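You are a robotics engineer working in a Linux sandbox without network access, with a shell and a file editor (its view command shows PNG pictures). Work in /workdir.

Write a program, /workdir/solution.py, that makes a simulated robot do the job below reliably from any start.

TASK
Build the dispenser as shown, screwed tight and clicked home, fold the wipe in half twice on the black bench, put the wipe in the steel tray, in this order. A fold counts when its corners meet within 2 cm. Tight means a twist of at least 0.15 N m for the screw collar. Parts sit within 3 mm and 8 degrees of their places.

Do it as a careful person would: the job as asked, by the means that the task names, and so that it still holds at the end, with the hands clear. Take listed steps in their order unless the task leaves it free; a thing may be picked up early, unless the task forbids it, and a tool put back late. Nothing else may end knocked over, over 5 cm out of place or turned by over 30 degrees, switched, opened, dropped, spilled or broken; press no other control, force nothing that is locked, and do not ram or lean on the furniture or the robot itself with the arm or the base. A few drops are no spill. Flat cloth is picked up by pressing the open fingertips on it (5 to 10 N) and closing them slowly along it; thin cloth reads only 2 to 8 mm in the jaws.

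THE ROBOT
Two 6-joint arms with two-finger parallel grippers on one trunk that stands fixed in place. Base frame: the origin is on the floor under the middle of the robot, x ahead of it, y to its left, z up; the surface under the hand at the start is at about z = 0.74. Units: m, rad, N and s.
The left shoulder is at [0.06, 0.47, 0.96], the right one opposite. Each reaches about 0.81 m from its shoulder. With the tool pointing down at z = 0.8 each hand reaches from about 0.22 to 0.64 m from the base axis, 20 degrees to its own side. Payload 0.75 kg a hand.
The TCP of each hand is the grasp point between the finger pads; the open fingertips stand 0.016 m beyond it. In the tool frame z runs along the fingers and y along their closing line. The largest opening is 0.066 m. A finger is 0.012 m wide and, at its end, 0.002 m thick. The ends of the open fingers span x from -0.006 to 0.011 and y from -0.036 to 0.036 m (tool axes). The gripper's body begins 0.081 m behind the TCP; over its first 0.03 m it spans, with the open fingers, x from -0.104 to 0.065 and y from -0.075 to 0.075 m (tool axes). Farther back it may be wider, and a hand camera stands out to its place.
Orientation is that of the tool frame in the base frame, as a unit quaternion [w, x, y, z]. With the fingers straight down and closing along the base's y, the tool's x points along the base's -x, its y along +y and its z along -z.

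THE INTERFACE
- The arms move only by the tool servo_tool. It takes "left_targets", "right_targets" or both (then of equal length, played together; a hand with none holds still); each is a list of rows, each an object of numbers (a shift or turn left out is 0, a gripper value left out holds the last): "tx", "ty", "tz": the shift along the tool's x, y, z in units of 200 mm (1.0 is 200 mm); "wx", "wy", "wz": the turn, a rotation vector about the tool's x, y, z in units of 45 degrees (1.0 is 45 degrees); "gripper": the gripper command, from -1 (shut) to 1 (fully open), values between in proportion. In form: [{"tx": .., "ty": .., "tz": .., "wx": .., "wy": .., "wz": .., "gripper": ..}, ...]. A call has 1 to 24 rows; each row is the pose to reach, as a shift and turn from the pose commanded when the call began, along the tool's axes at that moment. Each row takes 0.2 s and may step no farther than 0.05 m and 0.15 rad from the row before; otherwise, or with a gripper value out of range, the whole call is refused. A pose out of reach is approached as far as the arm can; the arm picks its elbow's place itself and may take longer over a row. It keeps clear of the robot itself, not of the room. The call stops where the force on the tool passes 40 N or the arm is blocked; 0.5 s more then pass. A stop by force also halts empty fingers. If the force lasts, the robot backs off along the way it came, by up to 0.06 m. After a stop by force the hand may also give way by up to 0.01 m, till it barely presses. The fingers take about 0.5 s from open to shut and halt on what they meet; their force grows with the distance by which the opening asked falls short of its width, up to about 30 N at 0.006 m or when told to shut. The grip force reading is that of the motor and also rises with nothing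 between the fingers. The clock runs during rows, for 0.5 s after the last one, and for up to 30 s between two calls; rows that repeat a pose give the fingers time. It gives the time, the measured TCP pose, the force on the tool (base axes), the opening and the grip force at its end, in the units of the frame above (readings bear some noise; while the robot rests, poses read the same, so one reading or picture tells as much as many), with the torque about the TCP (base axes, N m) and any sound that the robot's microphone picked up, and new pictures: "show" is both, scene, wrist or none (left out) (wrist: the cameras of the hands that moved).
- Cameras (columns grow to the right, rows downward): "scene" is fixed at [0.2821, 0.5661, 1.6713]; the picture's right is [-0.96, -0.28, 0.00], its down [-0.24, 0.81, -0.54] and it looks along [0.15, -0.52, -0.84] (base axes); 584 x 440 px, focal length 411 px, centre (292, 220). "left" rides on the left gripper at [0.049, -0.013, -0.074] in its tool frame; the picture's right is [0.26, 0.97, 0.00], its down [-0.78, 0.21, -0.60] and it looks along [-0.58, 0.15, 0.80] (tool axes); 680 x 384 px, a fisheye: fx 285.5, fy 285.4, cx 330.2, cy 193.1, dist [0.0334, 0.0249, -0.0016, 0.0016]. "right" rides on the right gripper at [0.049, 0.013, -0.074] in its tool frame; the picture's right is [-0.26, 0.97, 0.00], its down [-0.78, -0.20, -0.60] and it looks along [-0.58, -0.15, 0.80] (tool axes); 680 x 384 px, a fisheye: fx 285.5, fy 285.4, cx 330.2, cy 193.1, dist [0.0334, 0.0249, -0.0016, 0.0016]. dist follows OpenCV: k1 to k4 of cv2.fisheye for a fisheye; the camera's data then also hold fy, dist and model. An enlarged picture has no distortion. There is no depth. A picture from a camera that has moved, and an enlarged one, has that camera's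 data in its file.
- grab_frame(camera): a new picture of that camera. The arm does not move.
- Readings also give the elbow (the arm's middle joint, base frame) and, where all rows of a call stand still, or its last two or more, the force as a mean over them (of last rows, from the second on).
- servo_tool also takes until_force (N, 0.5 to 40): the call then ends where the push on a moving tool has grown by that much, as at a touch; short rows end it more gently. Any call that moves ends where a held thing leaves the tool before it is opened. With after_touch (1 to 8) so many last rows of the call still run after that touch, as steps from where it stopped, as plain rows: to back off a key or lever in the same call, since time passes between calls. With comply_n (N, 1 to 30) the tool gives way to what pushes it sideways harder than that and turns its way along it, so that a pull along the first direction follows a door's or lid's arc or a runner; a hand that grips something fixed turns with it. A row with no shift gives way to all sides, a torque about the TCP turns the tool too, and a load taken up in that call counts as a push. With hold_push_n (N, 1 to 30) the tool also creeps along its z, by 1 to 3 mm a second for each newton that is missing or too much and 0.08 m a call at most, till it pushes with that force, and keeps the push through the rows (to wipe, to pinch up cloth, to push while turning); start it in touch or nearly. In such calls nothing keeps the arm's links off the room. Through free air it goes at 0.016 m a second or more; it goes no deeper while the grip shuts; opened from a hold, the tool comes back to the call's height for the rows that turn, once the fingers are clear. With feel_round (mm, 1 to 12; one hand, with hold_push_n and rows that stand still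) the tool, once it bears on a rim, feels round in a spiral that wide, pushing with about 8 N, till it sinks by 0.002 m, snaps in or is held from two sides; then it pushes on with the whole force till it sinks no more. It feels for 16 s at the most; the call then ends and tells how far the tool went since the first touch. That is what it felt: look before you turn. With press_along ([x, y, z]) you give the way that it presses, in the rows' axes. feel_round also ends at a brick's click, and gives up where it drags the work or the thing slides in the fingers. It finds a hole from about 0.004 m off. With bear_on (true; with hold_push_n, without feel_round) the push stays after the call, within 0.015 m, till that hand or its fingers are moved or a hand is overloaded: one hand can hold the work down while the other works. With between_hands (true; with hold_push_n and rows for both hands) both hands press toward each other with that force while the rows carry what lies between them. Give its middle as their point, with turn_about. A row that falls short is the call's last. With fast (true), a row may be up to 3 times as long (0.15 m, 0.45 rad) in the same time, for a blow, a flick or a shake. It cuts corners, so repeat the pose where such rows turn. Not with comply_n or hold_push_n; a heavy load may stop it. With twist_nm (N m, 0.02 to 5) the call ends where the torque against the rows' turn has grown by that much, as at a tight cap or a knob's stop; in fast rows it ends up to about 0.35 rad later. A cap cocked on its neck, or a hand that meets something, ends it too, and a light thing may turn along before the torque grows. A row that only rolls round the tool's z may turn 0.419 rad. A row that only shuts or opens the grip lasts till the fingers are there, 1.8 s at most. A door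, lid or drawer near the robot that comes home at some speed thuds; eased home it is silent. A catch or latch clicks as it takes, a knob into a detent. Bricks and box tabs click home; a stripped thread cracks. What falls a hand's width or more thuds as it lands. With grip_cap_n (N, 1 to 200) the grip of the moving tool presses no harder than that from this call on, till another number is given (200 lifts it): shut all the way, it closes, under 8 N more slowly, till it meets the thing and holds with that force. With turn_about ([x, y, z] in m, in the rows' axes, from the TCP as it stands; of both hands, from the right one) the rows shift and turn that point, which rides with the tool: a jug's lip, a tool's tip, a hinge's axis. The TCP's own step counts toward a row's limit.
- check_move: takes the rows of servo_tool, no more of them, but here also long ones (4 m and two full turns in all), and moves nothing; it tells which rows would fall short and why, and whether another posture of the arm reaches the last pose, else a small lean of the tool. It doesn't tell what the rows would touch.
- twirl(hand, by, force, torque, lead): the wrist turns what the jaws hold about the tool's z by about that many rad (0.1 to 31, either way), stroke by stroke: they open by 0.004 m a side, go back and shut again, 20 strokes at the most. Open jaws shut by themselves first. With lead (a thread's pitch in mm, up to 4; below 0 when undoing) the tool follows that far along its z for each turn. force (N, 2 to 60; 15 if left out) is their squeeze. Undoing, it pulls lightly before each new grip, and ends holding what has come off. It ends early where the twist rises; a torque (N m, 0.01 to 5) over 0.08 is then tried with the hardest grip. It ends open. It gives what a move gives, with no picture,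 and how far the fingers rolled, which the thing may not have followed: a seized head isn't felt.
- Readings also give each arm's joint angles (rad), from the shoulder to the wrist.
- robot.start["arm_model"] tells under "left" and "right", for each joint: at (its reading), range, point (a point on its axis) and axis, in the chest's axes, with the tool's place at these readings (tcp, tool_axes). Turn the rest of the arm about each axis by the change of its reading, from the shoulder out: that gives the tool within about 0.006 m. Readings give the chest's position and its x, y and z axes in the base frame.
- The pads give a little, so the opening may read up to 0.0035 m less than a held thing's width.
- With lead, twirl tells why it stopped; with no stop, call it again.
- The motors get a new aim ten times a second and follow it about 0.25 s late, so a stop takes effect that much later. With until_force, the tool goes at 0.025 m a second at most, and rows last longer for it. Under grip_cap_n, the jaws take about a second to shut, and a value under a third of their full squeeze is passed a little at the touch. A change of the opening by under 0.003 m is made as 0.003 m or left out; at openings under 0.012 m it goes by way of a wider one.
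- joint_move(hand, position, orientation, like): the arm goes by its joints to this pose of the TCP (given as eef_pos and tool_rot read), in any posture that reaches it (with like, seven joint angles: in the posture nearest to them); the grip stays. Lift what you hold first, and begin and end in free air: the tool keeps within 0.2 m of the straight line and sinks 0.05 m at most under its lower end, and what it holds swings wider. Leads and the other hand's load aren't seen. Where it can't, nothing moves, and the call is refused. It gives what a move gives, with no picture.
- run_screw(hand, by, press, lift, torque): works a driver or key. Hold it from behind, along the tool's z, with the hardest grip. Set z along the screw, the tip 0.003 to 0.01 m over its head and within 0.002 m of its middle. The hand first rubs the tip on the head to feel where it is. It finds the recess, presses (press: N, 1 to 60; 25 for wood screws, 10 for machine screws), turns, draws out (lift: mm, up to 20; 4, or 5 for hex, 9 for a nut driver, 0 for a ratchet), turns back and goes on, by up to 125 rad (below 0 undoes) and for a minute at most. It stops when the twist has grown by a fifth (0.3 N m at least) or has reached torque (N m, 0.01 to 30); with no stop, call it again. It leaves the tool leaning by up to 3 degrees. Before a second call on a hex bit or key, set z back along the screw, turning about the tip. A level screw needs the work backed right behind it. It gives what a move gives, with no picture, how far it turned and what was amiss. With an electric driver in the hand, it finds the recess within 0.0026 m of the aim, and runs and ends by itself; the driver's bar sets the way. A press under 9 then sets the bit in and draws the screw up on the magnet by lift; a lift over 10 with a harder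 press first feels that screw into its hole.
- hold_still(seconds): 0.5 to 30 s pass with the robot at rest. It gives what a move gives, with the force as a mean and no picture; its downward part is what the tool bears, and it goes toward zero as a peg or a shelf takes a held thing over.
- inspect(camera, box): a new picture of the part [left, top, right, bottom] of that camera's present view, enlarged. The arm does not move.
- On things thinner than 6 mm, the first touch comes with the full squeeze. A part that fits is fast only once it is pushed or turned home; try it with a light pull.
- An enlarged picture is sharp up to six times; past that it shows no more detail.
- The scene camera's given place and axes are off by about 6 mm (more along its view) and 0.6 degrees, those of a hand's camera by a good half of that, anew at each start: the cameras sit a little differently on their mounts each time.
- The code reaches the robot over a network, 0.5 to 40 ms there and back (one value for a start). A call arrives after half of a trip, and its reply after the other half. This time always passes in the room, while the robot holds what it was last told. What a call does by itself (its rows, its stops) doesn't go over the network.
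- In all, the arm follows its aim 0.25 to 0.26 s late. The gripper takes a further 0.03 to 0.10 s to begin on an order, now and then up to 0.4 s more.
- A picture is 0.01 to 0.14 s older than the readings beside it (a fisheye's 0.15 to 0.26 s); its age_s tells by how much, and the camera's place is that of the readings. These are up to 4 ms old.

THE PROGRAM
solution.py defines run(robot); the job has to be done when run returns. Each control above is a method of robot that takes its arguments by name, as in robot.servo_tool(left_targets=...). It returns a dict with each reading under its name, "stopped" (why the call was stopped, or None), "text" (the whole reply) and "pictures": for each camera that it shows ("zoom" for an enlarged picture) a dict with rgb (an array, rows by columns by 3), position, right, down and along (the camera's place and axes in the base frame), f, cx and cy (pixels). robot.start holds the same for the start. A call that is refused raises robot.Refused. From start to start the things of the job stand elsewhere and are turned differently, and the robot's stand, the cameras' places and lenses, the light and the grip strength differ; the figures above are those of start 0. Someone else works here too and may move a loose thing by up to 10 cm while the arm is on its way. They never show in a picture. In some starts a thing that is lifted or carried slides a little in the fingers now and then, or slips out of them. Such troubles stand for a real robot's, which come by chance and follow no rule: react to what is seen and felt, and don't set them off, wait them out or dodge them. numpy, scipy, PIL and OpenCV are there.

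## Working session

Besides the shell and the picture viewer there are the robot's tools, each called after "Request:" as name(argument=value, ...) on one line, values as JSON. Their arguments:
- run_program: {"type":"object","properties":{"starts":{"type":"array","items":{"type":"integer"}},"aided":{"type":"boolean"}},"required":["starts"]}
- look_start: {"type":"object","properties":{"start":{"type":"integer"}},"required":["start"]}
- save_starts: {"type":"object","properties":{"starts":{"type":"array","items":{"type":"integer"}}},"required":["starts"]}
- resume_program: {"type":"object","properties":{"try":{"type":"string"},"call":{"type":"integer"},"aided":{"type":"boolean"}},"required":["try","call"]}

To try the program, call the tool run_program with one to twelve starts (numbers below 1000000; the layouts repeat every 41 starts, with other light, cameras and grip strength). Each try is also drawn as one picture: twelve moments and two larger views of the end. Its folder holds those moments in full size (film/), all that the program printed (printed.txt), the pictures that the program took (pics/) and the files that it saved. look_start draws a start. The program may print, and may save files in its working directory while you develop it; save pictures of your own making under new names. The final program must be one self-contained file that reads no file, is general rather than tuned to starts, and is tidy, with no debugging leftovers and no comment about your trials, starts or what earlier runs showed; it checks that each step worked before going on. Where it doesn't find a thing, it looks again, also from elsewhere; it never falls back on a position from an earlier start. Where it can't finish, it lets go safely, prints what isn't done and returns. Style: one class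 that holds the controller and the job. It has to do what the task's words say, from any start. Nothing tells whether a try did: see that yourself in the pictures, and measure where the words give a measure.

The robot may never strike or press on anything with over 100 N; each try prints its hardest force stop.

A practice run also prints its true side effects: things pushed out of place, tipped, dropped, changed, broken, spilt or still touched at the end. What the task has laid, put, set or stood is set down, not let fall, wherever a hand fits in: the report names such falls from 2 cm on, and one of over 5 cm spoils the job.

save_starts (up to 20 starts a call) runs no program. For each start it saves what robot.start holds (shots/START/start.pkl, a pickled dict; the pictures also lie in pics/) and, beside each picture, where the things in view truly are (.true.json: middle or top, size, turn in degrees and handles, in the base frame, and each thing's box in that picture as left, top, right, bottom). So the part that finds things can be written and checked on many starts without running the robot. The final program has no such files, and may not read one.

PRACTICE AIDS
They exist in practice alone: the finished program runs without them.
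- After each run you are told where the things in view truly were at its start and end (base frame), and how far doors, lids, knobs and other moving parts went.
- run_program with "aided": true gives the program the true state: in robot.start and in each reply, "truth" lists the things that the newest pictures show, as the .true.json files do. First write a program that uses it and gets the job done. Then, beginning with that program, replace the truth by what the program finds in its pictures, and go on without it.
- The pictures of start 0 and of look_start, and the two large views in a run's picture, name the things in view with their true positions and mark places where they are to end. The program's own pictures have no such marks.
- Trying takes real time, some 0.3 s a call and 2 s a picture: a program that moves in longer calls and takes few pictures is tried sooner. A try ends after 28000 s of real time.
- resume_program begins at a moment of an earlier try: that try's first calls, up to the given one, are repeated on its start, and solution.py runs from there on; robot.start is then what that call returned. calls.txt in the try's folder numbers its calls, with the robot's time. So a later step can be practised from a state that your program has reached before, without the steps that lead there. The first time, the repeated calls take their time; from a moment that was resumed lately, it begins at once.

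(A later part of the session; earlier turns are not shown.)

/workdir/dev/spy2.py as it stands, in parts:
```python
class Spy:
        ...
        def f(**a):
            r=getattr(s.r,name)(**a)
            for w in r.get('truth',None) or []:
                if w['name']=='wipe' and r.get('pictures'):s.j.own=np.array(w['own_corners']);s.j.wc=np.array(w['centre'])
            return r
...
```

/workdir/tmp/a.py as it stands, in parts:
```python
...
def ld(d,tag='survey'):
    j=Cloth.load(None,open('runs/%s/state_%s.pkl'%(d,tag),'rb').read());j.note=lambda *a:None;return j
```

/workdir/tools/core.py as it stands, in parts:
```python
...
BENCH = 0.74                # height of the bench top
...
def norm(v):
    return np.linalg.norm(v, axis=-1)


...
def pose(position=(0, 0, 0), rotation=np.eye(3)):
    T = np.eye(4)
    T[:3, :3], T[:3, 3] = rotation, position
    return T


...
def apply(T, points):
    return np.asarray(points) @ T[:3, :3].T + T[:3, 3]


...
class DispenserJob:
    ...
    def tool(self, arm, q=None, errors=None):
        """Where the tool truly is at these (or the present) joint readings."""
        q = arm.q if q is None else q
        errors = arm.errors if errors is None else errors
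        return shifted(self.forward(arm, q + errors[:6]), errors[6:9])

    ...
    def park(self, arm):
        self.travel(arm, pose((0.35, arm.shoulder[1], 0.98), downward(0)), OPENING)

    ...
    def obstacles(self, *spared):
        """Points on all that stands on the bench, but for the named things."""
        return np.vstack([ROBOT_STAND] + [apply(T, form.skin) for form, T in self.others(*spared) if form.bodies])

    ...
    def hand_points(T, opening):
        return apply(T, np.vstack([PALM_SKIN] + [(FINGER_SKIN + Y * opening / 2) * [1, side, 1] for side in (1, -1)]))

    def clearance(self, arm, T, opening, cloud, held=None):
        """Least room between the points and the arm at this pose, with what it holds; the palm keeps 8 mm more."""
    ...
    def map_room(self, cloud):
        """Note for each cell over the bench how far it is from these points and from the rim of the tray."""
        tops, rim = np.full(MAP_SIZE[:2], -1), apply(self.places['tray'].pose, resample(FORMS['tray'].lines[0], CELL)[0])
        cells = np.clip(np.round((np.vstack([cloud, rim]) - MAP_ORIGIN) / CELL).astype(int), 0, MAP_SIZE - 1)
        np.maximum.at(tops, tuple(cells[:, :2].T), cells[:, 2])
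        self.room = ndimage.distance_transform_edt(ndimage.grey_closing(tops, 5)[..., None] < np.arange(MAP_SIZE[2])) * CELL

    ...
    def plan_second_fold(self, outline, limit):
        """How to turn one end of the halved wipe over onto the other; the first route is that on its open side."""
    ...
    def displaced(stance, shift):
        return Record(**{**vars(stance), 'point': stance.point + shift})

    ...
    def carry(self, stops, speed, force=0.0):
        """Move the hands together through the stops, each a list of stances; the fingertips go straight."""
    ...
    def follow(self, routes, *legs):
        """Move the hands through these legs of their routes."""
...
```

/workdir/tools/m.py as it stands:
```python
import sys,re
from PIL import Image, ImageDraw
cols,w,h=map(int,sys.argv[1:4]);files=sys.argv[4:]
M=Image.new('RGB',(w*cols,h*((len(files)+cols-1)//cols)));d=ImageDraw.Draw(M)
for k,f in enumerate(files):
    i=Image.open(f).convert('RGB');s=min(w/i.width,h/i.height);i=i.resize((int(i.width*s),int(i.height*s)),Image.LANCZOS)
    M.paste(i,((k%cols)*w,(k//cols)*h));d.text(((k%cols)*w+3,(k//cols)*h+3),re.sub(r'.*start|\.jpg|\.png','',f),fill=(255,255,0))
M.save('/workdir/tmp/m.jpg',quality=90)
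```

```bash
cd /workdir && stat -c '%y %n' runs/043_start*/film.png | cut -c12-19,36- | sort; for d in runs/04[123]_start*; do echo -n "$d "; grep -E "PLAN 2" $d/log.txt | tail -1 | cut -d' ' -f3- | tr '\n' ' '; grep -E " smooth [lr]" $d/log.txt | tail -1| cut -d' ' -f3-5 | tr '\n' ' ';  grep -E "STACK 3 laid" $d/log.txt | tail -1| awk '{printf "gap %s", $NF}'; echo; done; cat tmp/b.py tmp/a.py | cut -c1-200
```

```text
00:00:00 runs/043_start20/film.png
00:00:00 runs/043_start23/film.png
00:00:00 runs/043_start25/film.png
00:00:00 runs/043_start27/film.png
00:00:00 runs/043_start31/film.png
00:00:00 runs/043_start32/film.png
00:00:00 runs/043_start33/film.png
00:00:00 runs/043_start34/film.png
00:00:00 runs/043_start35/film.png
00:00:00 runs/043_start36/film.png
00:00:00 runs/043_start37/film.png
00:00:00 runs/043_start38/film.png
runs/041_start1 PLAN 2 25.4 l8.0 r10.4 ((444 17 0) (521 -106 0) (392 -186 0) (316 -63 0)) smooth left 0.7991 gap 11
runs/041_start13 PLAN 2 126.1 l106.2 r10.0 ((535 6 0) (611 -117 0) (482 -197 0) (406 -73 0)) smooth left 1.4600 gap 22
runs/041_start14 PLAN 2 35.3 l14.2 r11.8 ((485 67 0) (584 -40 0) (472 -142 0) (374 -36 0)) smooth left 123.6148 gap 20
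runs/041_start16 PLAN 2 28.5 l10.5 r7.6 ((447 91 0) (506 -41 0) (368 -104 0) (309 29 0)) smooth left 0.4931 gap 31
runs/041_start3 PLAN 2 26.8 l8.4 r10.1 ((441 45 0) (509 -83 0) (374 -154 0) (307 -25 0)) smooth left 0.6069 gap 10
runs/041_start41 PLAN 2 25.0 l7.7 r10.5 ((433 39 0) (524 -74 0) (407 -170 0) (315 -57 0)) smooth left 0.7067 gap 20
runs/041_start47 PLAN 2 27.9 l9.9 r7.4 ((522 -65 0) (558 -205 0) (411 -243 0) (375 -102 0)) smooth right 0.7523 gap 18
runs/041_start60 PLAN 2 26.4 l8.0 r12.1 ((463 41 0) (560 -68 0) (446 -168 0) (350 -60 0)) smooth left 0.8996 gap 28
runs/041_start7 PLAN 2 27.4 l8.5 r10.4 ((430 43 0) (500 -84 0) (368 -158 0) (298 -31 0)) smooth left 0.5557 gap 17
runs/041_start8 PLAN 2 22.7 l7.0 r9.2 ((465 50 0) (534 -77 0) (401 -149 0) (332 -22 0)) smooth left 0.5344 gap 20
runs/041_start9 PLAN 2 26.6 l7.1 r11.8 ((436 88 0) (520 -31 0) (396 -118 0) (312 0 0)) smooth left 0.4911 gap 18
runs/041_start94 
runs/042_start20 
runs/042_start21 PLAN 2 24.4 l7.9 r8.0 ((451 105 0) (516 -24 0) (381 -93 0) (316 36 0)) smooth left 0.4611 gap 21
runs/042_start22 PLAN 2 28.0 l9.9 r7.1 ((523 -63 0) (555 -204 0) (407 -237 0) (375 -96 0)) smooth right 0.5897 gap 21
runs/042_start23 
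runs/042_start24 PLAN 2 24.4 l8.0 r10.2 ((430 31 0) (526 -79 0) (412 -178 0) (316 -69 0)) smooth left 0.8051 gap 19
runs/042_start25 
runs/042_start26 PLAN 2 26.6 l7.7 r10.8 ((449 44 0) (512 -86 0) (376 -153 0) (312 -22 0)) smooth left 0.6180 gap 17
runs/042_start27 
runs/042_start28 PLAN 2 23.6 l7.2 r9.7 ((420 72 0) (520 -33 0) (411 -138 0) (310 -33 0)) smooth left 0.5299 gap 17
runs/042_start29 PLAN 2 29.3 l11.7 r6.9 ((460 49 0) (521 -82 0) (384 -147 0) (322 -15 0)) smooth left 1.8314 gap 21
runs/042_start30 PLAN 2 23.5 l7.1 r10.1 ((446 61 0) (511 -68 0) (376 -136 0) (311 -7 0)) smooth left 0.4928 gap 17
runs/042_start95 PLAN 2 131.1 l110.8 r10.5 ((539 6 0) (616 -117 0) (487 -197 0) (411 -74 0)) smooth left 1.3856 gap 21
runs/043_start20 PLAN 2 29.1 l9.0 r9.1 ((536 22 0) (608 -104 0) (476 -179 0) (405 -53 0)) smooth left 1.2135 gap 18
runs/043_start23 PLAN 2 727.9 r312.7 l364.1 ((412 -256 0) (290 -178 0) (371 -50 0) (493 -128 0)) smooth right 0.4084 gap 51
runs/043_start25 PLAN 2 33.9 l12.7 r11.8 ((471 61 0) (573 -42 0) (465 -148 0) (363 -45 0)) gap 37
runs/043_start27 PLAN 2 26.5 l8.0 r7.6 ((461 89 0) (511 -47 0) (369 -100 0) (319 36 0)) smooth left 0.4644 gap 15
runs/043_start31 PLAN 2 30.7 l13.3 r7.2 ((469 57 0) (534 -72 0) (399 -141 0) (334 -11 0)) smooth left 2.0786 gap 19
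runs/043_start32 PLAN 2 35.2 l11.8 r12.9 ((476 72 0) (584 -25 0) (482 -137 0) (375 -40 0)) gap 33
runs/043_start33 PLAN 2 26.5 l8.6 r10.4 ((503 -36 0) (560 -169 0) (421 -229 0) (364 -96 0)) smooth right 0.7552 gap 12
runs/043_start34 PLAN 2 25.2 l7.5 r11.5 ((416 97 0) (516 -8 0) (406 -113 0) (306 -8 0)) smooth left 0.4964 gap 15
runs/043_start35 PLAN 2 22.6 l7.1 r9.4 ((441 56 0) (514 -69 0) (382 -145 0) (310 -19 0)) smooth left 0.5445 gap 20
runs/043_start36 PLAN 2 25.3 l8.2 r10.7 ((425 51 0) (523 -55 0) (412 -158 0) (313 -51 0)) smooth left 0.6225 gap 13
runs/043_start37 PLAN 2 24.5 l7.0 r11.2 ((427 83 0) (523 -25 0) (411 -126 0) (314 -18 0)) smooth left 0.5256 gap 30
runs/043_start38 PLAN 2 25.0 l7.0 r11.2 ((445 61 0) (507 -70 0) (371 -135 0) (308 -5 0)) smooth left 0.5468 gap 26
from a import *
import glob,json
from PIL import Image
def ld2(d,tag='survey'):
    j=ld(d,tag);j.outlines=[j.squared(np.array([[*j.places[f'corner {i}'].pose[:2, 3], BENCH] for i in range(4)]))];return j
def views(j,d,lo,hi):
    out=[]
    for f in sorted(glob.glob('runs/%s/pics/*_left.png'%d)):
        if lo<=int(f.split('/')[-1][:3])<=hi:
            p=json.load(open(f[:-3]+'json'));p['rgb']=np.array(Image.open(f).convert('RGB'));out.append(j.make_view(j.left,p))
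    return out
if __name__=='__main__':
    j=ld2('042_start25');j.note=print;V=views(j,'042_start25',62,90)[:3];print(len(V));j.places.pop('bottle');j.missing['bottle']=np.array([.48,.25,.8])
    t=time.time();j.locate('bottle',V,(j.missing['bottle'],0.14));T=j.places['bottle'].pose;print(apply(T,FORMS['bottle'].middle),T[:3,2],time.time()-t)
    p=j.plan_fitting(j.left,'bottle');print(p and (p.cost,p.pitch,j.joints(j.left,p.start),j.joints(j.left,p.end)))
    j=ld2('042_start20');arm=j.left;print(j.free_spots(arm,'cover'))
    j.pick=lambda a,n,p:print('pick',n,p.cost,p.pitch,p.end[:3,3]);j.set_down=lambda *a:None
    t=time.time();print(j.shift_part(arm,'cover',np.inf),time.time()-t)
    j=ld2('042_start27');print(j.outlines[0]);j.note=print
    j.find_tray=lambda *s:j.map_room(j.obstacles('tray',*s));j.slide=lambda r:print([(s.arm.name,s.point,s.cost) for s in r]);j.park=lambda a:None
    for n in STEPS:j.uncover(n)
    for d in sorted(glob.glob('runs/03[79]_*/state_survey.pkl')+glob.glob('runs/042_*/state_survey.pkl')):
        j=ld2(d.split('/')[1]);m=max((max(cv2.pointPolygonTest(j.outlines[0][:, :2].astype(np.float32), p[:2].tolist(), True) for p in apply(j.places[n].pose,FORMS[n].skin)),n) for n in STEPS if n in 
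        print(d.split('/')[1][9:],'%.0f %s'%(m[0]*1000,m[1]),end='; ')
import sys,types,time;sys.path.insert(0,'.')
from solution import *
np.set_printoptions(precision=3,suppress=True,linewidth=200)
def ld(d,tag='survey'):
    j=Cloth.load(None,open('runs/%s/state_%s.pkl'%(d,tag),'rb').read());j.note=lambda *a:None;return j
```

```bash
cd /workdir && d=runs/043_start25/pics; python tools/m.py 3 520 400 $d/648_zoom.png $d/663_zoom.png $d/667_zoom.png $d/670_zoom.png runs/043_start25/film/10_956s.png $d/650_left.png
```

```text
(no output)
```

View /workdir/tmp/m.jpg

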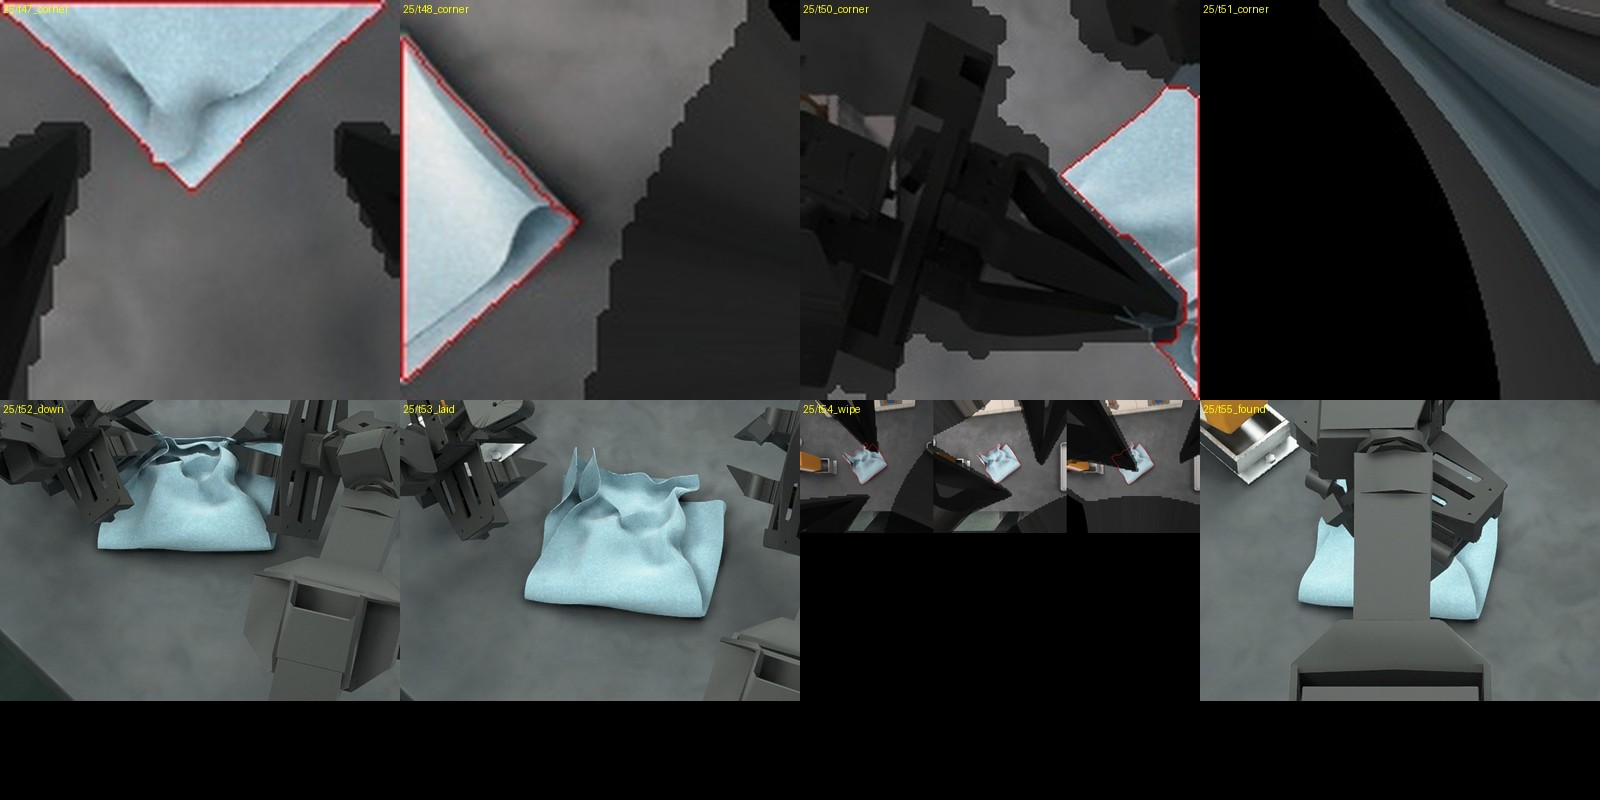

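```bash
cd /workdir && cat > tmp/g.py <<'E'
import re,glob,numpy as np
num=lambda s:[float(x) for x in re.findall(r'-?\d+\.?\d*',s)]
for d in sorted(glob.glob('runs/04[0123]_start*')):
    L=open(d+'/log.txt').read().split('\n')
    i=[k for k,l in enumerate(L) if 'PLAN 2' in l]
    if not i: continue
    L=[l.split(' ',2)[-1] for l in L[i[-1]:]]
    try:
        a=[k for k,l in enumerate(L) if l.startswith('stances lay')][0];b=[k for k,l in enumerate(L) if l.startswith('AT 2 down')][0]
    except IndexError: continue
    st={l.split()[1]:np.array(num(l)[:2]) for l in L[:a] if l.startswith('stance ')}
    pd=np.linalg.norm(st['left']-st['right'])*1000
    ns=sum(l.startswith('settle') for l in L[a:b])
    t1=num(L[b])[1:4];t2=num(L[b+1])[1:4];w1=num(L[b])[-1];w2=num(L[b+1])[-1]
    c=np.array(num(L[b])[4:-1]).reshape(-1,3);low=c[c[:,2].argmin()] if len(c) else [0,0,0]
    laid=[l for l in L if l.startswith('STACK 2 laid')][0];f=[l for l in L if l.startswith('STACK 2 found')];t=[l for l in L if l.startswith('STACK 3 laid')]
    print(d[5:8],d[14:].rjust(2),'pd %3.0f lay %3.0f diff %3.0f y %2.0f %2.0f w %.1f %.1f ns %2d moved %3.0f %3.0f'%(pd,151.5-t1[1]-t2[1],pd-151.5+t1[1]+t2[1],t1[1],t2[1],w1,w2,ns,num(laid)[1]-low[0],num(laid)[2]-low[1]),f[0].split(')',1)[1] if f else '',t[0].split()[-1] if t else '')
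E
python tmp/g.py
```

```text
040 41 pd 115 lay 104 diff  10 y 23 24 w 3.0 2.6 ns 11 moved  -1  -3  (-5 1 1) (11 -9 10) (12 -19 19) max 32 34
040 44 pd 116 lay  86 diff  29 y 25 40 w 2.2 2.4 ns 14 moved  -1  10  (-2 8 0) (2 0 1) (-1 -13 4) max 21 22
040 46 pd 111 lay  90 diff  21 y 26 36 w 2.2 2.2 ns 11 moved   0   0  (-6 2 4) (-3 3 6) (6 -7 7) max 15 13
040 51 pd 105 lay  96 diff   8 y 24 31 w 9.6 2.2 ns 13 moved  -6  16  (-5 0 0) (-14 -4 9) (-4 -8 3) max 17 15
040 57 pd 103 lay 102 diff   2 y 24 26 w 2.5 2.2 ns 11 moved   0  -4  (-6 8 3) (-1 -13 3) (-5 -13 4) max 22 20
040 60 pd 109 lay 100 diff   8 y 24 27 w 3.7 2.0 ns  9 moved   0   0  (-10 -2 1) (-14 36 5) (-19 23 26) max 40 42
040  7 pd 114 lay 100 diff  15 y 25 27 w 2.7 2.7 ns 14 moved   0   0  (0 -1 3) (6 -6 2) (8 -9 8) max 14 14
040 83 pd 116 lay 108 diff   7 y 21 22 w 1.6 2.2 ns  8 moved   1   0  (13 4 1) (-26 28 3) (-12 10 5) max 46 65
040 91 pd 115 lay 100 diff  15 y 24 28 w 2.5 1.3 ns  9 moved   0   0  (2 -13 1) (-2 -13 7) (0 -18 6) max 19 19
040 94 pd  84 lay  76 diff   8 y 25 50 w 2.6 1.8 ns 14 moved  -5   0  (-6 -10 0) (19 -36 0) (-25 -40 3) max 47 52
040 96 pd 115 lay 100 diff  15 y 27 25 w 2.6 2.0 ns 14 moved -10   9  (5 6 1) (-13 2 0) (-2 -13 9) max 22 104
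040 99 pd 107 lay 102 diff   6 y 23 27 w 2.0 2.0 ns  9 moved   0   0  (8 -12 17) (-14 -8 6) (-1 -6 9) max 24 20
041  1 pd 117 lay 102 diff  14 y 24 25 w 1.8 1.4 ns  8 moved   1  -1  (4 0 1) (2 -2 7) (4 -3 7) max 9 11
041 13 pd 115 lay  86 diff  29 y 30 36 w 2.2 2.6 ns 14 moved  -2   2  (3 7 15) (11 -11 0) (4 -8 2) max 25 22
041 14 pd 106 lay  84 diff  22 y 29 38 w 2.1 2.4 ns 14 moved   0  12  (-6 15 3) (-2 -1 4) (-5 -4 5) max 19 20
041 16 pd 108 lay  90 diff  17 y 28 33 w 2.4 2.0 ns 14 moved  -4  -3  (1 -7 0) (-21 -1 0) (-29 1 8) max 32 31
041  3 pd 113 lay  84 diff  28 y 27 40 w 2.5 2.2 ns 14 moved   5   4  (-4 0 1) (-8 -3 3) (-9 -6 5) max 12 10
041 41 pd 109 lay  82 diff  27 y 30 40 w 2.4 2.3 ns 14 moved   2  -4  (-6 -1 0) (-11 -21 2) (-7 -26 1) max 28 20
041 47 pd 121 lay  98 diff  24 y 27 27 w 2.2 1.5 ns 13 moved  -1   0  (-5 12 0) (1 3 2) (-6 -5 4) max 17 18
041 60 pd 122 lay  98 diff  24 y 26 27 w 1.4 2.0 ns  9 moved   0   0  (5 0 0) (-7 20 15) (2 7 3) max 27 28
041  7 pd 122 lay 102 diff  21 y 25 25 w 2.3 1.5 ns  9 moved   0   0  (-4 9 1) (2 -1 5) (-4 -3 6) max 13 17
041  8 pd 108 lay  96 diff  12 y 26 29 w 2.2 1.9 ns 14 moved   0   0  (-7 -15 2) (-4 -23 3) (5 -18 4) max 23 20
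041  9 pd 114 lay  86 diff  28 y 27 39 w 2.7 1.9 ns 14 moved  -1   0  (-1 1 1) (3 -1 6) (6 1 6) max 8 18
042 21 pd 120 lay  98 diff  23 y 28 26 w 2.1 2.7 ns  9 moved   0  -1  (2 -4 1) (-4 6 12) (-4 -14 4) max 22 21
042 22 pd 113 lay  96 diff  16 y 28 27 w 3.2 1.9 ns  9 moved  -1  -2  (-6 3 10) (-2 7 8) (-8 10 6) max 14 21
042 24 pd 107 lay  82 diff  26 y 30 40 w 2.1 2.0 ns 14 moved  -1  -3  (-5 0 0) (-10 -14 6) (-4 -21 4) max 21 19
042 26 pd 112 lay  90 diff  23 y 29 33 w 2.5 2.2 ns 12 moved   1   0  (-1 -1 3) (8 -12 4) (6 -14 4) max 16 17
042 28 pd 105 lay  96 diff   9 y 28 27 w 2.6 2.0 ns 14 moved  -1   0  (-6 -6 2) (-11 1 8) (-6 -2 7) max 14 17
042 29 pd 119 lay  98 diff  21 y 27 27 w 1.5 2.0 ns  8 moved   0  -3  (-10 -5 2) (-8 0 10) (8 9 8) max 23 21
042 30 pd 108 lay  94 diff  15 y 28 30 w 2.7 1.3 ns  9 moved  -1   1  (-3 -7 2) (-6 -6 9) (-4 -3 11) max 12 17
042 95 pd 122 lay  94 diff  27 y 27 30 w 2.1 1.9 ns 10 moved   2   0  (-6 5 3) (13 9 2) (7 9 6) max 20 21
043 20 pd 116 lay  98 diff  19 y 27 27 w 2.6 1.8 ns 10 moved  -2   9  (-6 -1 1) (1 -6 5) (5 -8 7) max 15 18
043 23 pd 121 lay 100 diff  20 y 26 25 w 1.7 2.0 ns  4 moved   0  -1  (-6 8 0) (-23 45 0) (-15 -10 2) max 55 51
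043 25 pd 107 lay  78 diff  28 y 28 45 w 2.2 2.2 ns 10 moved  -7  28  (-3 -13 2) (-8 -1 36) (1 14 48) max 53 37
043 27 pd 120 lay  98 diff  21 y 27 26 w 1.9 2.2 ns 10 moved   0   0  (0 -2 1) (2 -4 1) (5 -13 3) max 14 15
043 31 pd 117 lay 102 diff  14 y 24 25 w 2.0 2.0 ns  8 moved   0   0  (-5 -15 4) (-5 -17 14) (2 -10 9) max 22 19
043 32 pd 117 lay  96 diff  21 y 27 28 w 2.0 1.7 ns  9 moved  -1   5  (-1 -1 5) (18 0 24) (28 14 30) max 43 33
043 33 pd 114 lay 102 diff  12 y 25 25 w 2.7 2.3 ns  8 moved   0  -2  (3 -11 1) (-2 -5 9) (0 -4 9) max 11 12
043 34 pd 110 lay  90 diff  20 y 29 33 w 2.2 2.2 ns  9 moved   0   0  (-1 -10 9) (-8 -1 6) (0 -1 7) max 13 15
043 35 pd 111 lay  96 diff  15 y 28 27 w 2.4 2.0 ns 12 moved   0   0  (-1 2 2) (8 0 7) (12 -7 8) max 17 20
043 36 pd 110 lay  86 diff  23 y 29 36 w 2.4 2.0 ns 14 moved   1   0  (-4 -6 0) (-13 -10 5) (-8 -13 8) max 17 13
043 37 pd 114 lay  98 diff  16 y 27 26 w 1.7 1.9 ns 12 moved   5  -7  (-6 8 1) (-10 19 2) (-8 -12 0) max 31 30
043 38 pd 113 lay  90 diff  24 y 27 35 w 3.4 2.5 ns 12 moved  -5  28  (-2 -4 0) (13 -1 3) (-4 -21 2) max 27 26
```

```bash
cd /workdir && grep OUTLINE runs/043_start25/log.txt runs/043_start32/log.txt runs/043_start31/log.txt | cut -c1-170; cat > tmp/h.py <<'E'
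from b import *
import re
def outl(d,k):
    l=[l for l in open('runs/%s/log.txt'%d) if 'OUTLINE' in l and 'True' in l][k];v=[float(x) for x in re.findall(r'-?\d+\.\d*',l.split('OUTLINE')[1])[:8]]
    return np.c_[np.reshape(v,(4,2)),[BENCH]*4]
if __name__=='__main__':
  d='043_start'+sys.argv[1];j=ld(d,'cover');j.map_room(j.obstacles('tray'));o=outl(d,1)
  print({n:p.pose[:3,3].round(3).tolist() for n,p in j.places.items() if n in('nest','cover','bottle')})
  p=j.plan_second_fold(o,100);print(p.cost,p.result[:,:2].ravel())
  cloud=np.vstack([apply(j.places[n].pose,j.places[n].form.skin) for n in('bottle','collar','dish','cover')]);tree=cKDTree(cloud)
  def drive(moves,**k):
    for arm,path,op in moves:
        if arm is j.left:print('   ',[ '%.0f/%.0f'%(1000*tree.query(j.hand_points(j.tool(arm,q),0.02))[0].min(),1000*j.clearance(arm,j.tool(arm,q),0.02,cloud)) for q in path])
        arm.q=np.array(path[-1])
    return {'stopped':None}
  j.drive=drive;j.probe=lambda *a:None;j.note=lambda *a:print(*a) if a[0]=='stances' else None
  for r in p.routes:r.stance=r.pinch
  j.follow(p.routes,'haul','return','lay');r=p.routes[0]
  print('exit');j.carry([[r.stance],[j.displaced(r.stance,r.target[:3,:3]@r.style.exit)]],0.01)
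  print('park');j.left.unsure=False;j.park(j.left)
E
python tmp/h.py 25; python tmp/h.py 32;  python tmp/h.py 31
```

```text
runs/043_start25/log.txt:451 686s OUTLINE [ 0.308 -0.289] [ 0.611 -0.247] [0.564 0.052] [292.4  10. ] [0.306 0.303 0.274 0.3  ] [0.303 0.303 0.303 0.303] False
runs/043_start25/log.txt:460 699s OUTLINE [ 0.308 -0.289] [ 0.611 -0.247] [0.563 0.052] [259.6   8.1] [0.305 0.303 0.306 0.302] [0.303 0.303 0.303 0.303] True
runs/043_start25/log.txt:553 888s OUTLINE [0.565 0.157] [ 0.353 -0.053] [ 0.451 -0.155] [0.673 0.075] [0.298 0.141 0.32  0.136] [0.303 0.145 0.303 0.145] True
runs/043_start25/log.txt:623 1014s OUTLINE [0.513 0.065] [ 0.598 -0.062] [ 0.473 -0.145] [ 0.379 -0.018] [152.6 150.4 158.2 158.7] [145.  151.5 145.  151.5] True
runs/043_start25/log.txt:644 1044s OUTLINE [0.515 0.066] [ 0.6  -0.06] [ 0.474 -0.145] [ 0.378 -0.018] [152.5 152.1 158.7 160.1] [152.6 150.4 158.2 158.7] True
runs/043_start32/log.txt:331 576s OUTLINE [ 0.618 -0.304] [ 0.638 -0.004] [0.337 0.02 ] [ 0.315 -0.281] [0.301 0.302 0.301 0.303] [0.303 0.304 0.303 0.304] False
runs/043_start32/log.txt:340 589s OUTLINE [ 0.618 -0.304] [ 0.638 -0.003] [0.335 0.02 ] [ 0.315 -0.28 ] [0.302 0.304 0.301 0.303] [0.303 0.304 0.303 0.304] True
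runs/043_start32/log.txt:394 708s OUTLINE [0.571 0.168] [ 0.368 -0.057] [ 0.479 -0.162] [0.69  0.081] [0.303 0.153 0.321 0.147] [0.303 0.145 0.303 0.145] True
runs/043_start32/log.txt:455 821s OUTLINE [0.49  0.067] [ 0.602 -0.032] [ 0.495 -0.133] [ 0.387 -0.017] [149.6 147.1 158.5 133.4] [145.  151.5 145.  151.5] True
runs/043_start32/log.txt:476 852s OUTLINE [0.491 0.068] [ 0.602 -0.032] [ 0.496 -0.134] [ 0.387 -0.018] [149.2 147.1 159.7 134.7] [149.6 147.1 158.5 133.4] True
runs/043_start31/log.txt:395 654s OUTLINE [ 0.38  -0.272] [ 0.682 -0.255] [0.659 0.045] [0.379 0.024] [0.303 0.301 0.281 0.296] [0.304 0.302 0.304 0.302] False
runs/043_start31/log.txt:404 667s OUTLINE [ 0.38  -0.273] [ 0.682 -0.255] [0.659 0.046] [0.355 0.026] [0.303 0.301 0.304 0.3  ] [0.304 0.302 0.304 0.302] True
runs/043_start31/log.txt:425 730s OUTLINE [ 0.336 -0.274] [ 0.638 -0.257] [0.616 0.044] [0.327 0.025] [0.302 0.301 0.289 0.299] [0.303 0.301 0.304 0.3  ] False
runs/043_start31/log.txt:425 730s OUTLINE [ 0.336 -0.274] [ 0.638 -0.257] [0.616 0.044] [0.327 0.025] [0.302 0.301 0.289 0.299] [0.303 0.301 0.304 0.3  ] False
runs/043_start31/log.txt:434 743s OUTLINE [ 0.335 -0.275] [ 0.637 -0.256] [0.616 0.044] [0.31  0.025] [0.303 0.301 0.306 0.301] [0.303 0.301 0.304 0.3  ] True
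runs/043_start31/log.txt:530 936s OUTLINE [0.589 0.12 ] [ 0.319 -0.016] [ 0.384 -0.145] [0.666 0.004] [0.302 0.145 0.318 0.14 ] [0.303 0.145 0.303 0.145] True
runs/043_start31/log.txt:604 1070s OUTLINE [0.472 0.093] [ 0.535 -0.051] [ 0.386 -0.11 ] [0.325 0.036] [157.1 159.9 157.9 157.5] [145.  151.5 145.  151.5] True
runs/043_start31/log.txt:625 1101s OUTLINE [0.472 0.092] [ 0.535 -0.051] [ 0.386 -0.11 ] [0.325 0.035] [156.4 160.2 157.1 156.9] [157.1 159.9 157.9 157.5] True
{'nest': [0.464, 0.148, 0.74], 'bottle': [0.465, 0.148, 0.744], 'cover': [0.465, 0.148, 0.877]}
34.828948662960386 [ 0.471  0.064  0.573 -0.039  0.465 -0.146  0.363 -0.043]
stances haul [(0, 'bend', 4, 6, 'yaw', -169, 63, 43)] [(0, 'bend', 1, 8, 'yaw', 74, 43, 63)]
    ['132/40', '133/40', '135/40', '137/40', '136/40', '136/40', '137/40', '138/40', '141/40', '145/40', '146/40', '145/40', '146/40', '146/40', '147/40']
stances return [(0, 'bend', 4, 6, 'yaw', -169, 63, 43), (0, 'bend', 12, 3, 'yaw', -159, 85, 43)] [(0, 'bend', 7, 2, 'yaw', 74, 32, 53), (1, 'bend', 27, 0, 'yaw', 59, 22, 64)]
    ['139/40', '125/40', '117/40', '115/40', '105/40', '88/40', '70/40', '52/27', '41/19', '38/17']
stances lay [(4, 'bend', 53, 45, 'yaw', -116, 53, 53), (7, 'bend', 19, 87, 'yaw', -31, -32, 117), (10, 'bend', 27, 103, 'yaw', -31, -43, 85)] [(5, 'bend', 54, 33, 'yaw', 13, -10, 74), (8, 'bend', 23, 85, 'yaw', -60, -42, 85), (10, 'bend', 49, 88, 'yaw', -45, -63, 64)]
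    ['38/20', '37/23', '37/26', '36/28', '36/28', '36/27', '34/26', '31/23', '28/19', '25/17', '24/16', '33/23', '37/19', '42/27', '48/38', '57/40', '67/40', '76/40', '85/40', '93/40', '91/40', '90/40', '88/40', '86/40', '83/40', '79/34', '72/24', '57/17', '43/12', '34/10', '31/10', '31/9', '31/8', '30/8', '28/7', '25/8', '21/8', '18/6', '17/5']
exit
    ['19/7', '22/8', '14/3', '7/-3', '2/-6', '2/-7', '1/-8']
park
    ['6/-2', '14/10', '3/1', '2/1', '12/9', '20/19', '37/27', '52/35', '64/38', '78/40', '100/40', '127/40', '157/40', '190/40', '224/40', '258/40', '279/40', '287/40']
{'nest': [0.472, 0.142, 0.74], 'bottle': [0.472, 0.143, 0.744], 'cover': [0.47, 0.143, 0.877]}
35.6829908419372 [ 0.481  0.068  0.588 -0.029  0.487 -0.142  0.379 -0.045]
stances haul [(0, 'bend', 3, 1, 'yaw', -167, 66, 39)] [(0, 'bend', 8, 3, 'yaw', 76, 29, 55)]
    ['135/40', '136/40', '138/40', '140/40', '139/40', '137/40', '136/40', '136/40', '137/40', '139/40', '143/40', '141/40', '139/40', '137/40', '137/40']
stances return [(0, 'bend', 3, 1, 'yaw', -167, 66, 39), (0, 'bend', 9, 1, 'yaw', -156, 77, 49)] [(0, 'bend', 8, 3, 'yaw', 76, 29, 55), (1, 'bend', 36, 5, 'yaw', 62, 8, 54)]
    ['129/40', '116/40', '108/40', '105/40', '96/40', '82/40', '68/40', '56/36', '49/32', '46/31']
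stances lay [(3, 'bend', 55, 28, 'yaw', -126, 46, 61), (6, 'bend', 30, 74, 'yaw', -42, -26, 118), (10, 'bend', 28, 97, 'yaw', -28, -49, 77)] [(6, 'bend', 63, 38, 'yaw', 16, -24, 62), (9, 'bend', 29, 89, 'yaw', -57, -57, 71), (11, 'bend', 33, 92, 'yaw', -57, -67, 60)]
    ['45/32', '44/33', '43/34', '42/34', '41/33', '40/32', '38/30', '36/28', '33/24', '29/20', '27/18', '27/17', '29/15', '29/13', '33/18', '39/29', '46/37', '53/40', '59/40', '65/40', '72/40', '79/40', '81/40', '76/40', '70/37', '64/40', '58/30', '52/19', '35/11', '24/7', '21/6', '24/5', '28/4', '30/4', '30/5', '29/7', '26/9', '24/11', '23/11']
exit
    ['25/11', '18/7', '11/1', '6/-3', '3/-6', '2/-6', '3/-7']
park
    ['11/2', '6/4', '0/-1', '6/4', '16/14', '31/23', '51/34', '67/38', '88/40', '116/40', '147/40', '182/40', '219/40', '259/40', '283/40', '292/40']
{'nest': [0.463, 0.148, 0.74], 'bottle': [0.463, 0.148, 0.744], 'cover': [0.463, 0.15, 0.877]}Traceback (most recent call last):
  File "/workdir/tmp/h.py", line 9, in <module>
    p=j.plan_second_fold(o,100);print(p.cost,p.result[:,:2].ravel())
                                             ^^^^^^^^
AttributeError: 'types.SimpleNamespace' object has no attribute 'result'
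```

```bash
cd /workdir && cat > tmp/i.py <<'E'
import re,glob,numpy as np
num=lambda s:[float(x) for x in re.findall(r'-?\d+\.?\d*',s)]
A=[]
for d in sorted(glob.glob('runs/04[123]_start*')):
    L=[l.split(' ',2)[-1] for l in open(d+'/log.txt').read().split('\n')]
    i=[k for k,l in enumerate(L) if l.startswith('STACK 1 laid')]
    if len(i)<2: continue
    a,b=[num(L[k])[4:7] for k in i[-2:]]
    at=[l for l in L[:i[-1]] if l.startswith('AT 1 down')][-2:]
    f=[l for l in L if l.startswith('STACK 2 found')];t=[l for l in L if l.startswith('STACK 3 laid')]
    w=[l for l in L[i[-1]:] if l.startswith('WIDTHS')]
    A.append(a+b)
    print(d[5:8],d[14:].rjust(2),'%3.0f %3.0f %2.0f | %3.0f %3.0f %2.0f'%(*a,*b),' ; '.join(x[10:].replace('corners ','').replace('tip ','') for x in at),'|',w[0][7:] if w else '',f[0].split(')',1)[1] if f else '',t[0].split()[-1] if t else '')
A=np.array(A);print(np.median(A,0),A.std(0))
E
python tmp/i.py
```

```text
041  1   5   7  4 |   3  12  1 l (11 17 9) (3 9 13) (-3 2 1) w 1.4 ; r (13 16 12) (6 7 15) (3 0 1) w 1.8 | 0.0018 0.0018  (4 0 1) (2 -2 7) (4 -3 7) max 9 11
041 13   5   7 16 |  10  10  1 l (12 16 12) (1 8 23) (-2 1 1) w 2.2 ; r (12 16 12) (8 12 12) (2 0 1) w 1.9 | 0.0026 0.0022  (3 7 15) (11 -11 0) (4 -8 2) max 25 22
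041 14  -5   3  6 |   7  14  2 l (12 19 9) (3 5 13) (7 5 1) w 1.8 ; r (13 17 11) (5 13 4) (-5 -2 1) w 2.1 | 0.0021 0.0024  (-6 15 3) (-2 -1 4) (-5 -4 5) max 19 20
041 16   9   1  0 |   3   9  1 l (13 19 10) (5 8 1) (-5 1 1) w 1.7 ; r (13 16 12) (1 6 16) (-7 3 1) w 2.0 | 0.0027 0.0020  (1 -7 0) (-21 -1 0) (-29 1 8) max 32 31
041  3   4   1  4 |   6  11  1 l (11 18 8) (2 7 1) (-4 3 0) w 1.8 ; r (14 17 12) (5 10 8) (-3 -1 1) w 1.8 | 0.0025 0.0022  (-4 0 1) (-8 -3 3) (-9 -6 5) max 12 10
041 41   3   5  7 |   4   7  1 l (13 18 9) (5 9 9) (0 2 1) w 1.8 ; r (12 17 12) (2 8 12) (-3 1 1) w 2.0 | 0.0024 0.0023  (-6 -1 0) (-11 -21 2) (-7 -26 1) max 28 20
041 47  15   3  2 |  13  11  1 l (11 14 7) (8 10 6) (-2 2 1) w 1.8 ; r (14 17 13) (8 8 13) (2 -2 1) w 2.1 | 0.0023 0.0017  (-5 12 0) (1 3 2) (-6 -5 4) max 17 18
041 60   7   4  2 |   7  13  1 l (11 18 7) (4 10 8) (-1 1 1) w 1.7 ; r (13 18 12) (4 10 12) (0 0 1) w 2.0 | 0.0017 0.0020  (5 0 0) (-7 20 15) (2 7 3) max 27 28
041  7   9   3  4 |  10  12  1 l (11 16 8) (4 7 7) (-2 1 1) w 1.9 ; r (14 17 11) (8 15 10) (-4 1 1) w 1.9 | 0.0023 0.0015  (-4 9 1) (2 -1 5) (-4 -3 6) max 13 17
041  8  -7  -4  5 |  -1   6  2 l (10 20 4) (-3 4 2) (-4 4 1) w 1.5 ; r (13 17 12) (2 7 15) (2 -1 1) w 1.5 | 0.0025 0.0019  (-7 -15 2) (-4 -23 3) (5 -18 4) max 23 20
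041  9  13  -1  4 |   3   8  1 l (11 20 7) (4 9 1) (0 4 0) w 1.5 ; r (14 17 11) (4 7 9) (-8 4 1) w 1.5 | 0.0027 0.0023  (-1 1 1) (3 -1 6) (6 1 6) max 8 18
041 94   7   5  2 |  16   6  1 l (13 20 10) (7 8 2) (-2 -1 1) w 1.6 ; r (13 17 10) (4 8 5) (-11 3 1) w 1.8 |   
042 21   2   8  5 |  13  10  1 l (12 19 9) (7 7 5) (4 -1 1) w 1.5 ; r (14 16 11) (4 9 12) (-6 2 1) w 1.5 | 0.0021 0.0027  (2 -4 1) (-4 6 12) (-4 -14 4) max 22 21
042 22   7   8 20 |   1  11  1 l (12 17 13) (1 15 22) (0 2 1) w 2.2 ; r (13 15 13) (14 11 15) (3 -1 1) w 1.6 | 0.0035 0.0019  (-6 3 10) (-2 7 8) (-8 10 6) max 14 21
042 24   6   0  5 |   3  10  2 l (11 17 8) (3 7 1) (-2 -1 0) w 1.8 ; r (14 18 13) (6 12 9) (-1 2 1) w 1.7 | 0.0022 0.0020  (-5 0 0) (-10 -14 6) (-4 -21 4) max 21 19
042 26   6   6  4 |   9  10  4 l (12 19 9) (6 6 3) (1 -2 1) w 1.8 ; r (13 18 12) (1 12 4) (-5 3 1) w 1.8 | 0.0025 0.0022  (-1 -1 3) (8 -12 4) (6 -14 4) max 16 17
042 28  11   0  2 |  -3  10  0 l (13 18 12) (5 6 5) (0 2 2) w 1.7 ; r (13 18 12) (1 9 18) (1 0 1) w 2.0 | 0.0026 0.0023  (-6 -6 2) (-11 1 8) (-6 -2 7) max 14 17
042 29  -3  -1  0 | -12  16  0 l (15 25 15) (-1 23 8) (-1 -2 1) w 1.8 ; r (12 18 13) (1 12 11) (2 2 1) w 1.5 | 0.0017 0.0020  (-10 -5 2) (-8 0 10) (8 9 8) max 23 21
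042 30   0   2  1 |   1  14  1 l (12 19 9) (6 8 2) (1 2 1) w 2.3 ; r (14 17 12) (12 15 2) (4 0 1) w 2.3 | 0.0027 0.0017  (-3 -7 2) (-6 -6 9) (-4 -3 11) max 12 17
042 95   4   2  7 |   7  16  1 l (13 16 12) (1 5 12) (-1 0 1) w 1.7 ; r (14 18 13) (10 14 7) (1 0 1) w 1.9 | 0.0021 0.0019  (-6 5 3) (13 9 2) (7 9 6) max 20 21
043 20   5  -5  3 |   2  10  3 l (12 16 13) (-2 13 14) (5 1 1) w 1.5 ; r (14 16 14) (11 14 16) (2 0 1) w 1.1 | 0.0044 0.0020  (-6 -1 1) (1 -6 5) (5 -8 7) max 15 18
043 23  13  -2  9 |  13  12  5 l (12 17 13) (12 10 24) (-5 3 1) w 1.4 ; r (12 18 7) (3 11 10) (-6 -1 1) w 1.7 | 0.0017 0.0017  (-6 8 0) (-23 45 0) (-15 -10 2) max 55 51
043 25  -5   2  4 |  -3  14  0 l (13 17 13) (9 6 14) (4 2 1) w 1.5 ; r (14 15 11) (7 11 3) (3 0 1) w 2.2 | 0.0022 0.0022  (-3 -13 2) (-8 -1 36) (1 14 48) max 53 37
043 27   1   5  6 |  10  12 12 l (10 19 9) (0 9 10) (3 1 1) w 2.1 ; r (15 17 11) (9 12 24) (-12 6 1) w 2.1 | 0.0021 0.0026  (0 -2 1) (2 -4 1) (5 -13 3) max 14 15
043 31  -5   1  6 | -11  10  0 l (13 19 13) (6 5 17) (3 1 1) w 2.3 ; r (14 17 12) (2 8 20) (2 -1 1) w 2.2 | 0.0024 0.0020  (-5 -15 4) (-5 -17 14) (2 -10 9) max 22 19
043 32  -2   6  8 |   8   7  3 l (13 15 10) (5 5 13) (0 3 1) w 1.7 ; r (13 15 10) (11 9 7) (4 -1 1) w 1.7 | 0.0020 0.0017  (-1 -1 5) (18 0 24) (28 14 30) max 43 33
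043 33  -5   7  8 |   6   4  1 l (12 19 14) (1 4 19) (-2 -4 1) w 1.7 ; r (12 17 13) (4 8 10) (-5 4 1) w 1.6 | 0.0032 0.0023  (3 -11 1) (-2 -5 9) (0 -4 9) max 11 12
043 34   1  11 13 |   4  10  1 l (12 18 11) (8 15 22) (0 3 1) w 1.8 ; r (14 16 12) (6 7 7) (-2 -2 1) w 1.5 | 0.0022 0.0022  (-1 -10 9) (-8 -1 6) (0 -1 7) max 13 15
043 35   4   2  4 |   4   8  1 l (10 17 8) (1 8 9) (-1 1 1) w 1.6 ; r (14 17 12) (7 11 12) (0 0 1) w 1.6 | 0.0040 0.0032  (-1 2 2) (8 0 7) (12 -7 8) max 17 20
043 36   0   6  8 |   5   5  3 l (13 19 12) (3 8 9) (4 1 1) w 1.7 ; r (14 18 13) (7 7 6) (-3 0 1) w 1.7 | 0.0024 0.0020  (-4 -6 0) (-13 -10 5) (-8 -13 8) max 17 13
043 37   9   1  2 |  13  11  1 l (12 17 10) (3 9 11) (2 1 1) w 1.7 ; r (14 17 13) (13 13 11) (-4 1 1) w 1.7 | 0.0015 0.0021  (-6 8 1) (-10 19 2) (-8 -12 0) max 31 30
043 38   3   5  4 |   1   9  1 l (13 17 9) (5 10 1) (2 1 0) w 1.6 ; r (13 18 13) (0 6 11) (-4 0 1) w 2.2 | 0.0032 0.0024  (-2 -4 0) (13 -1 3) (-4 -21 2) max 27 26
[ 4.   3.   4.   4.5 10.   1. ] [5.6657379  3.5963306  4.2572319  6.30971473 2.89395923 2.15398432]
```

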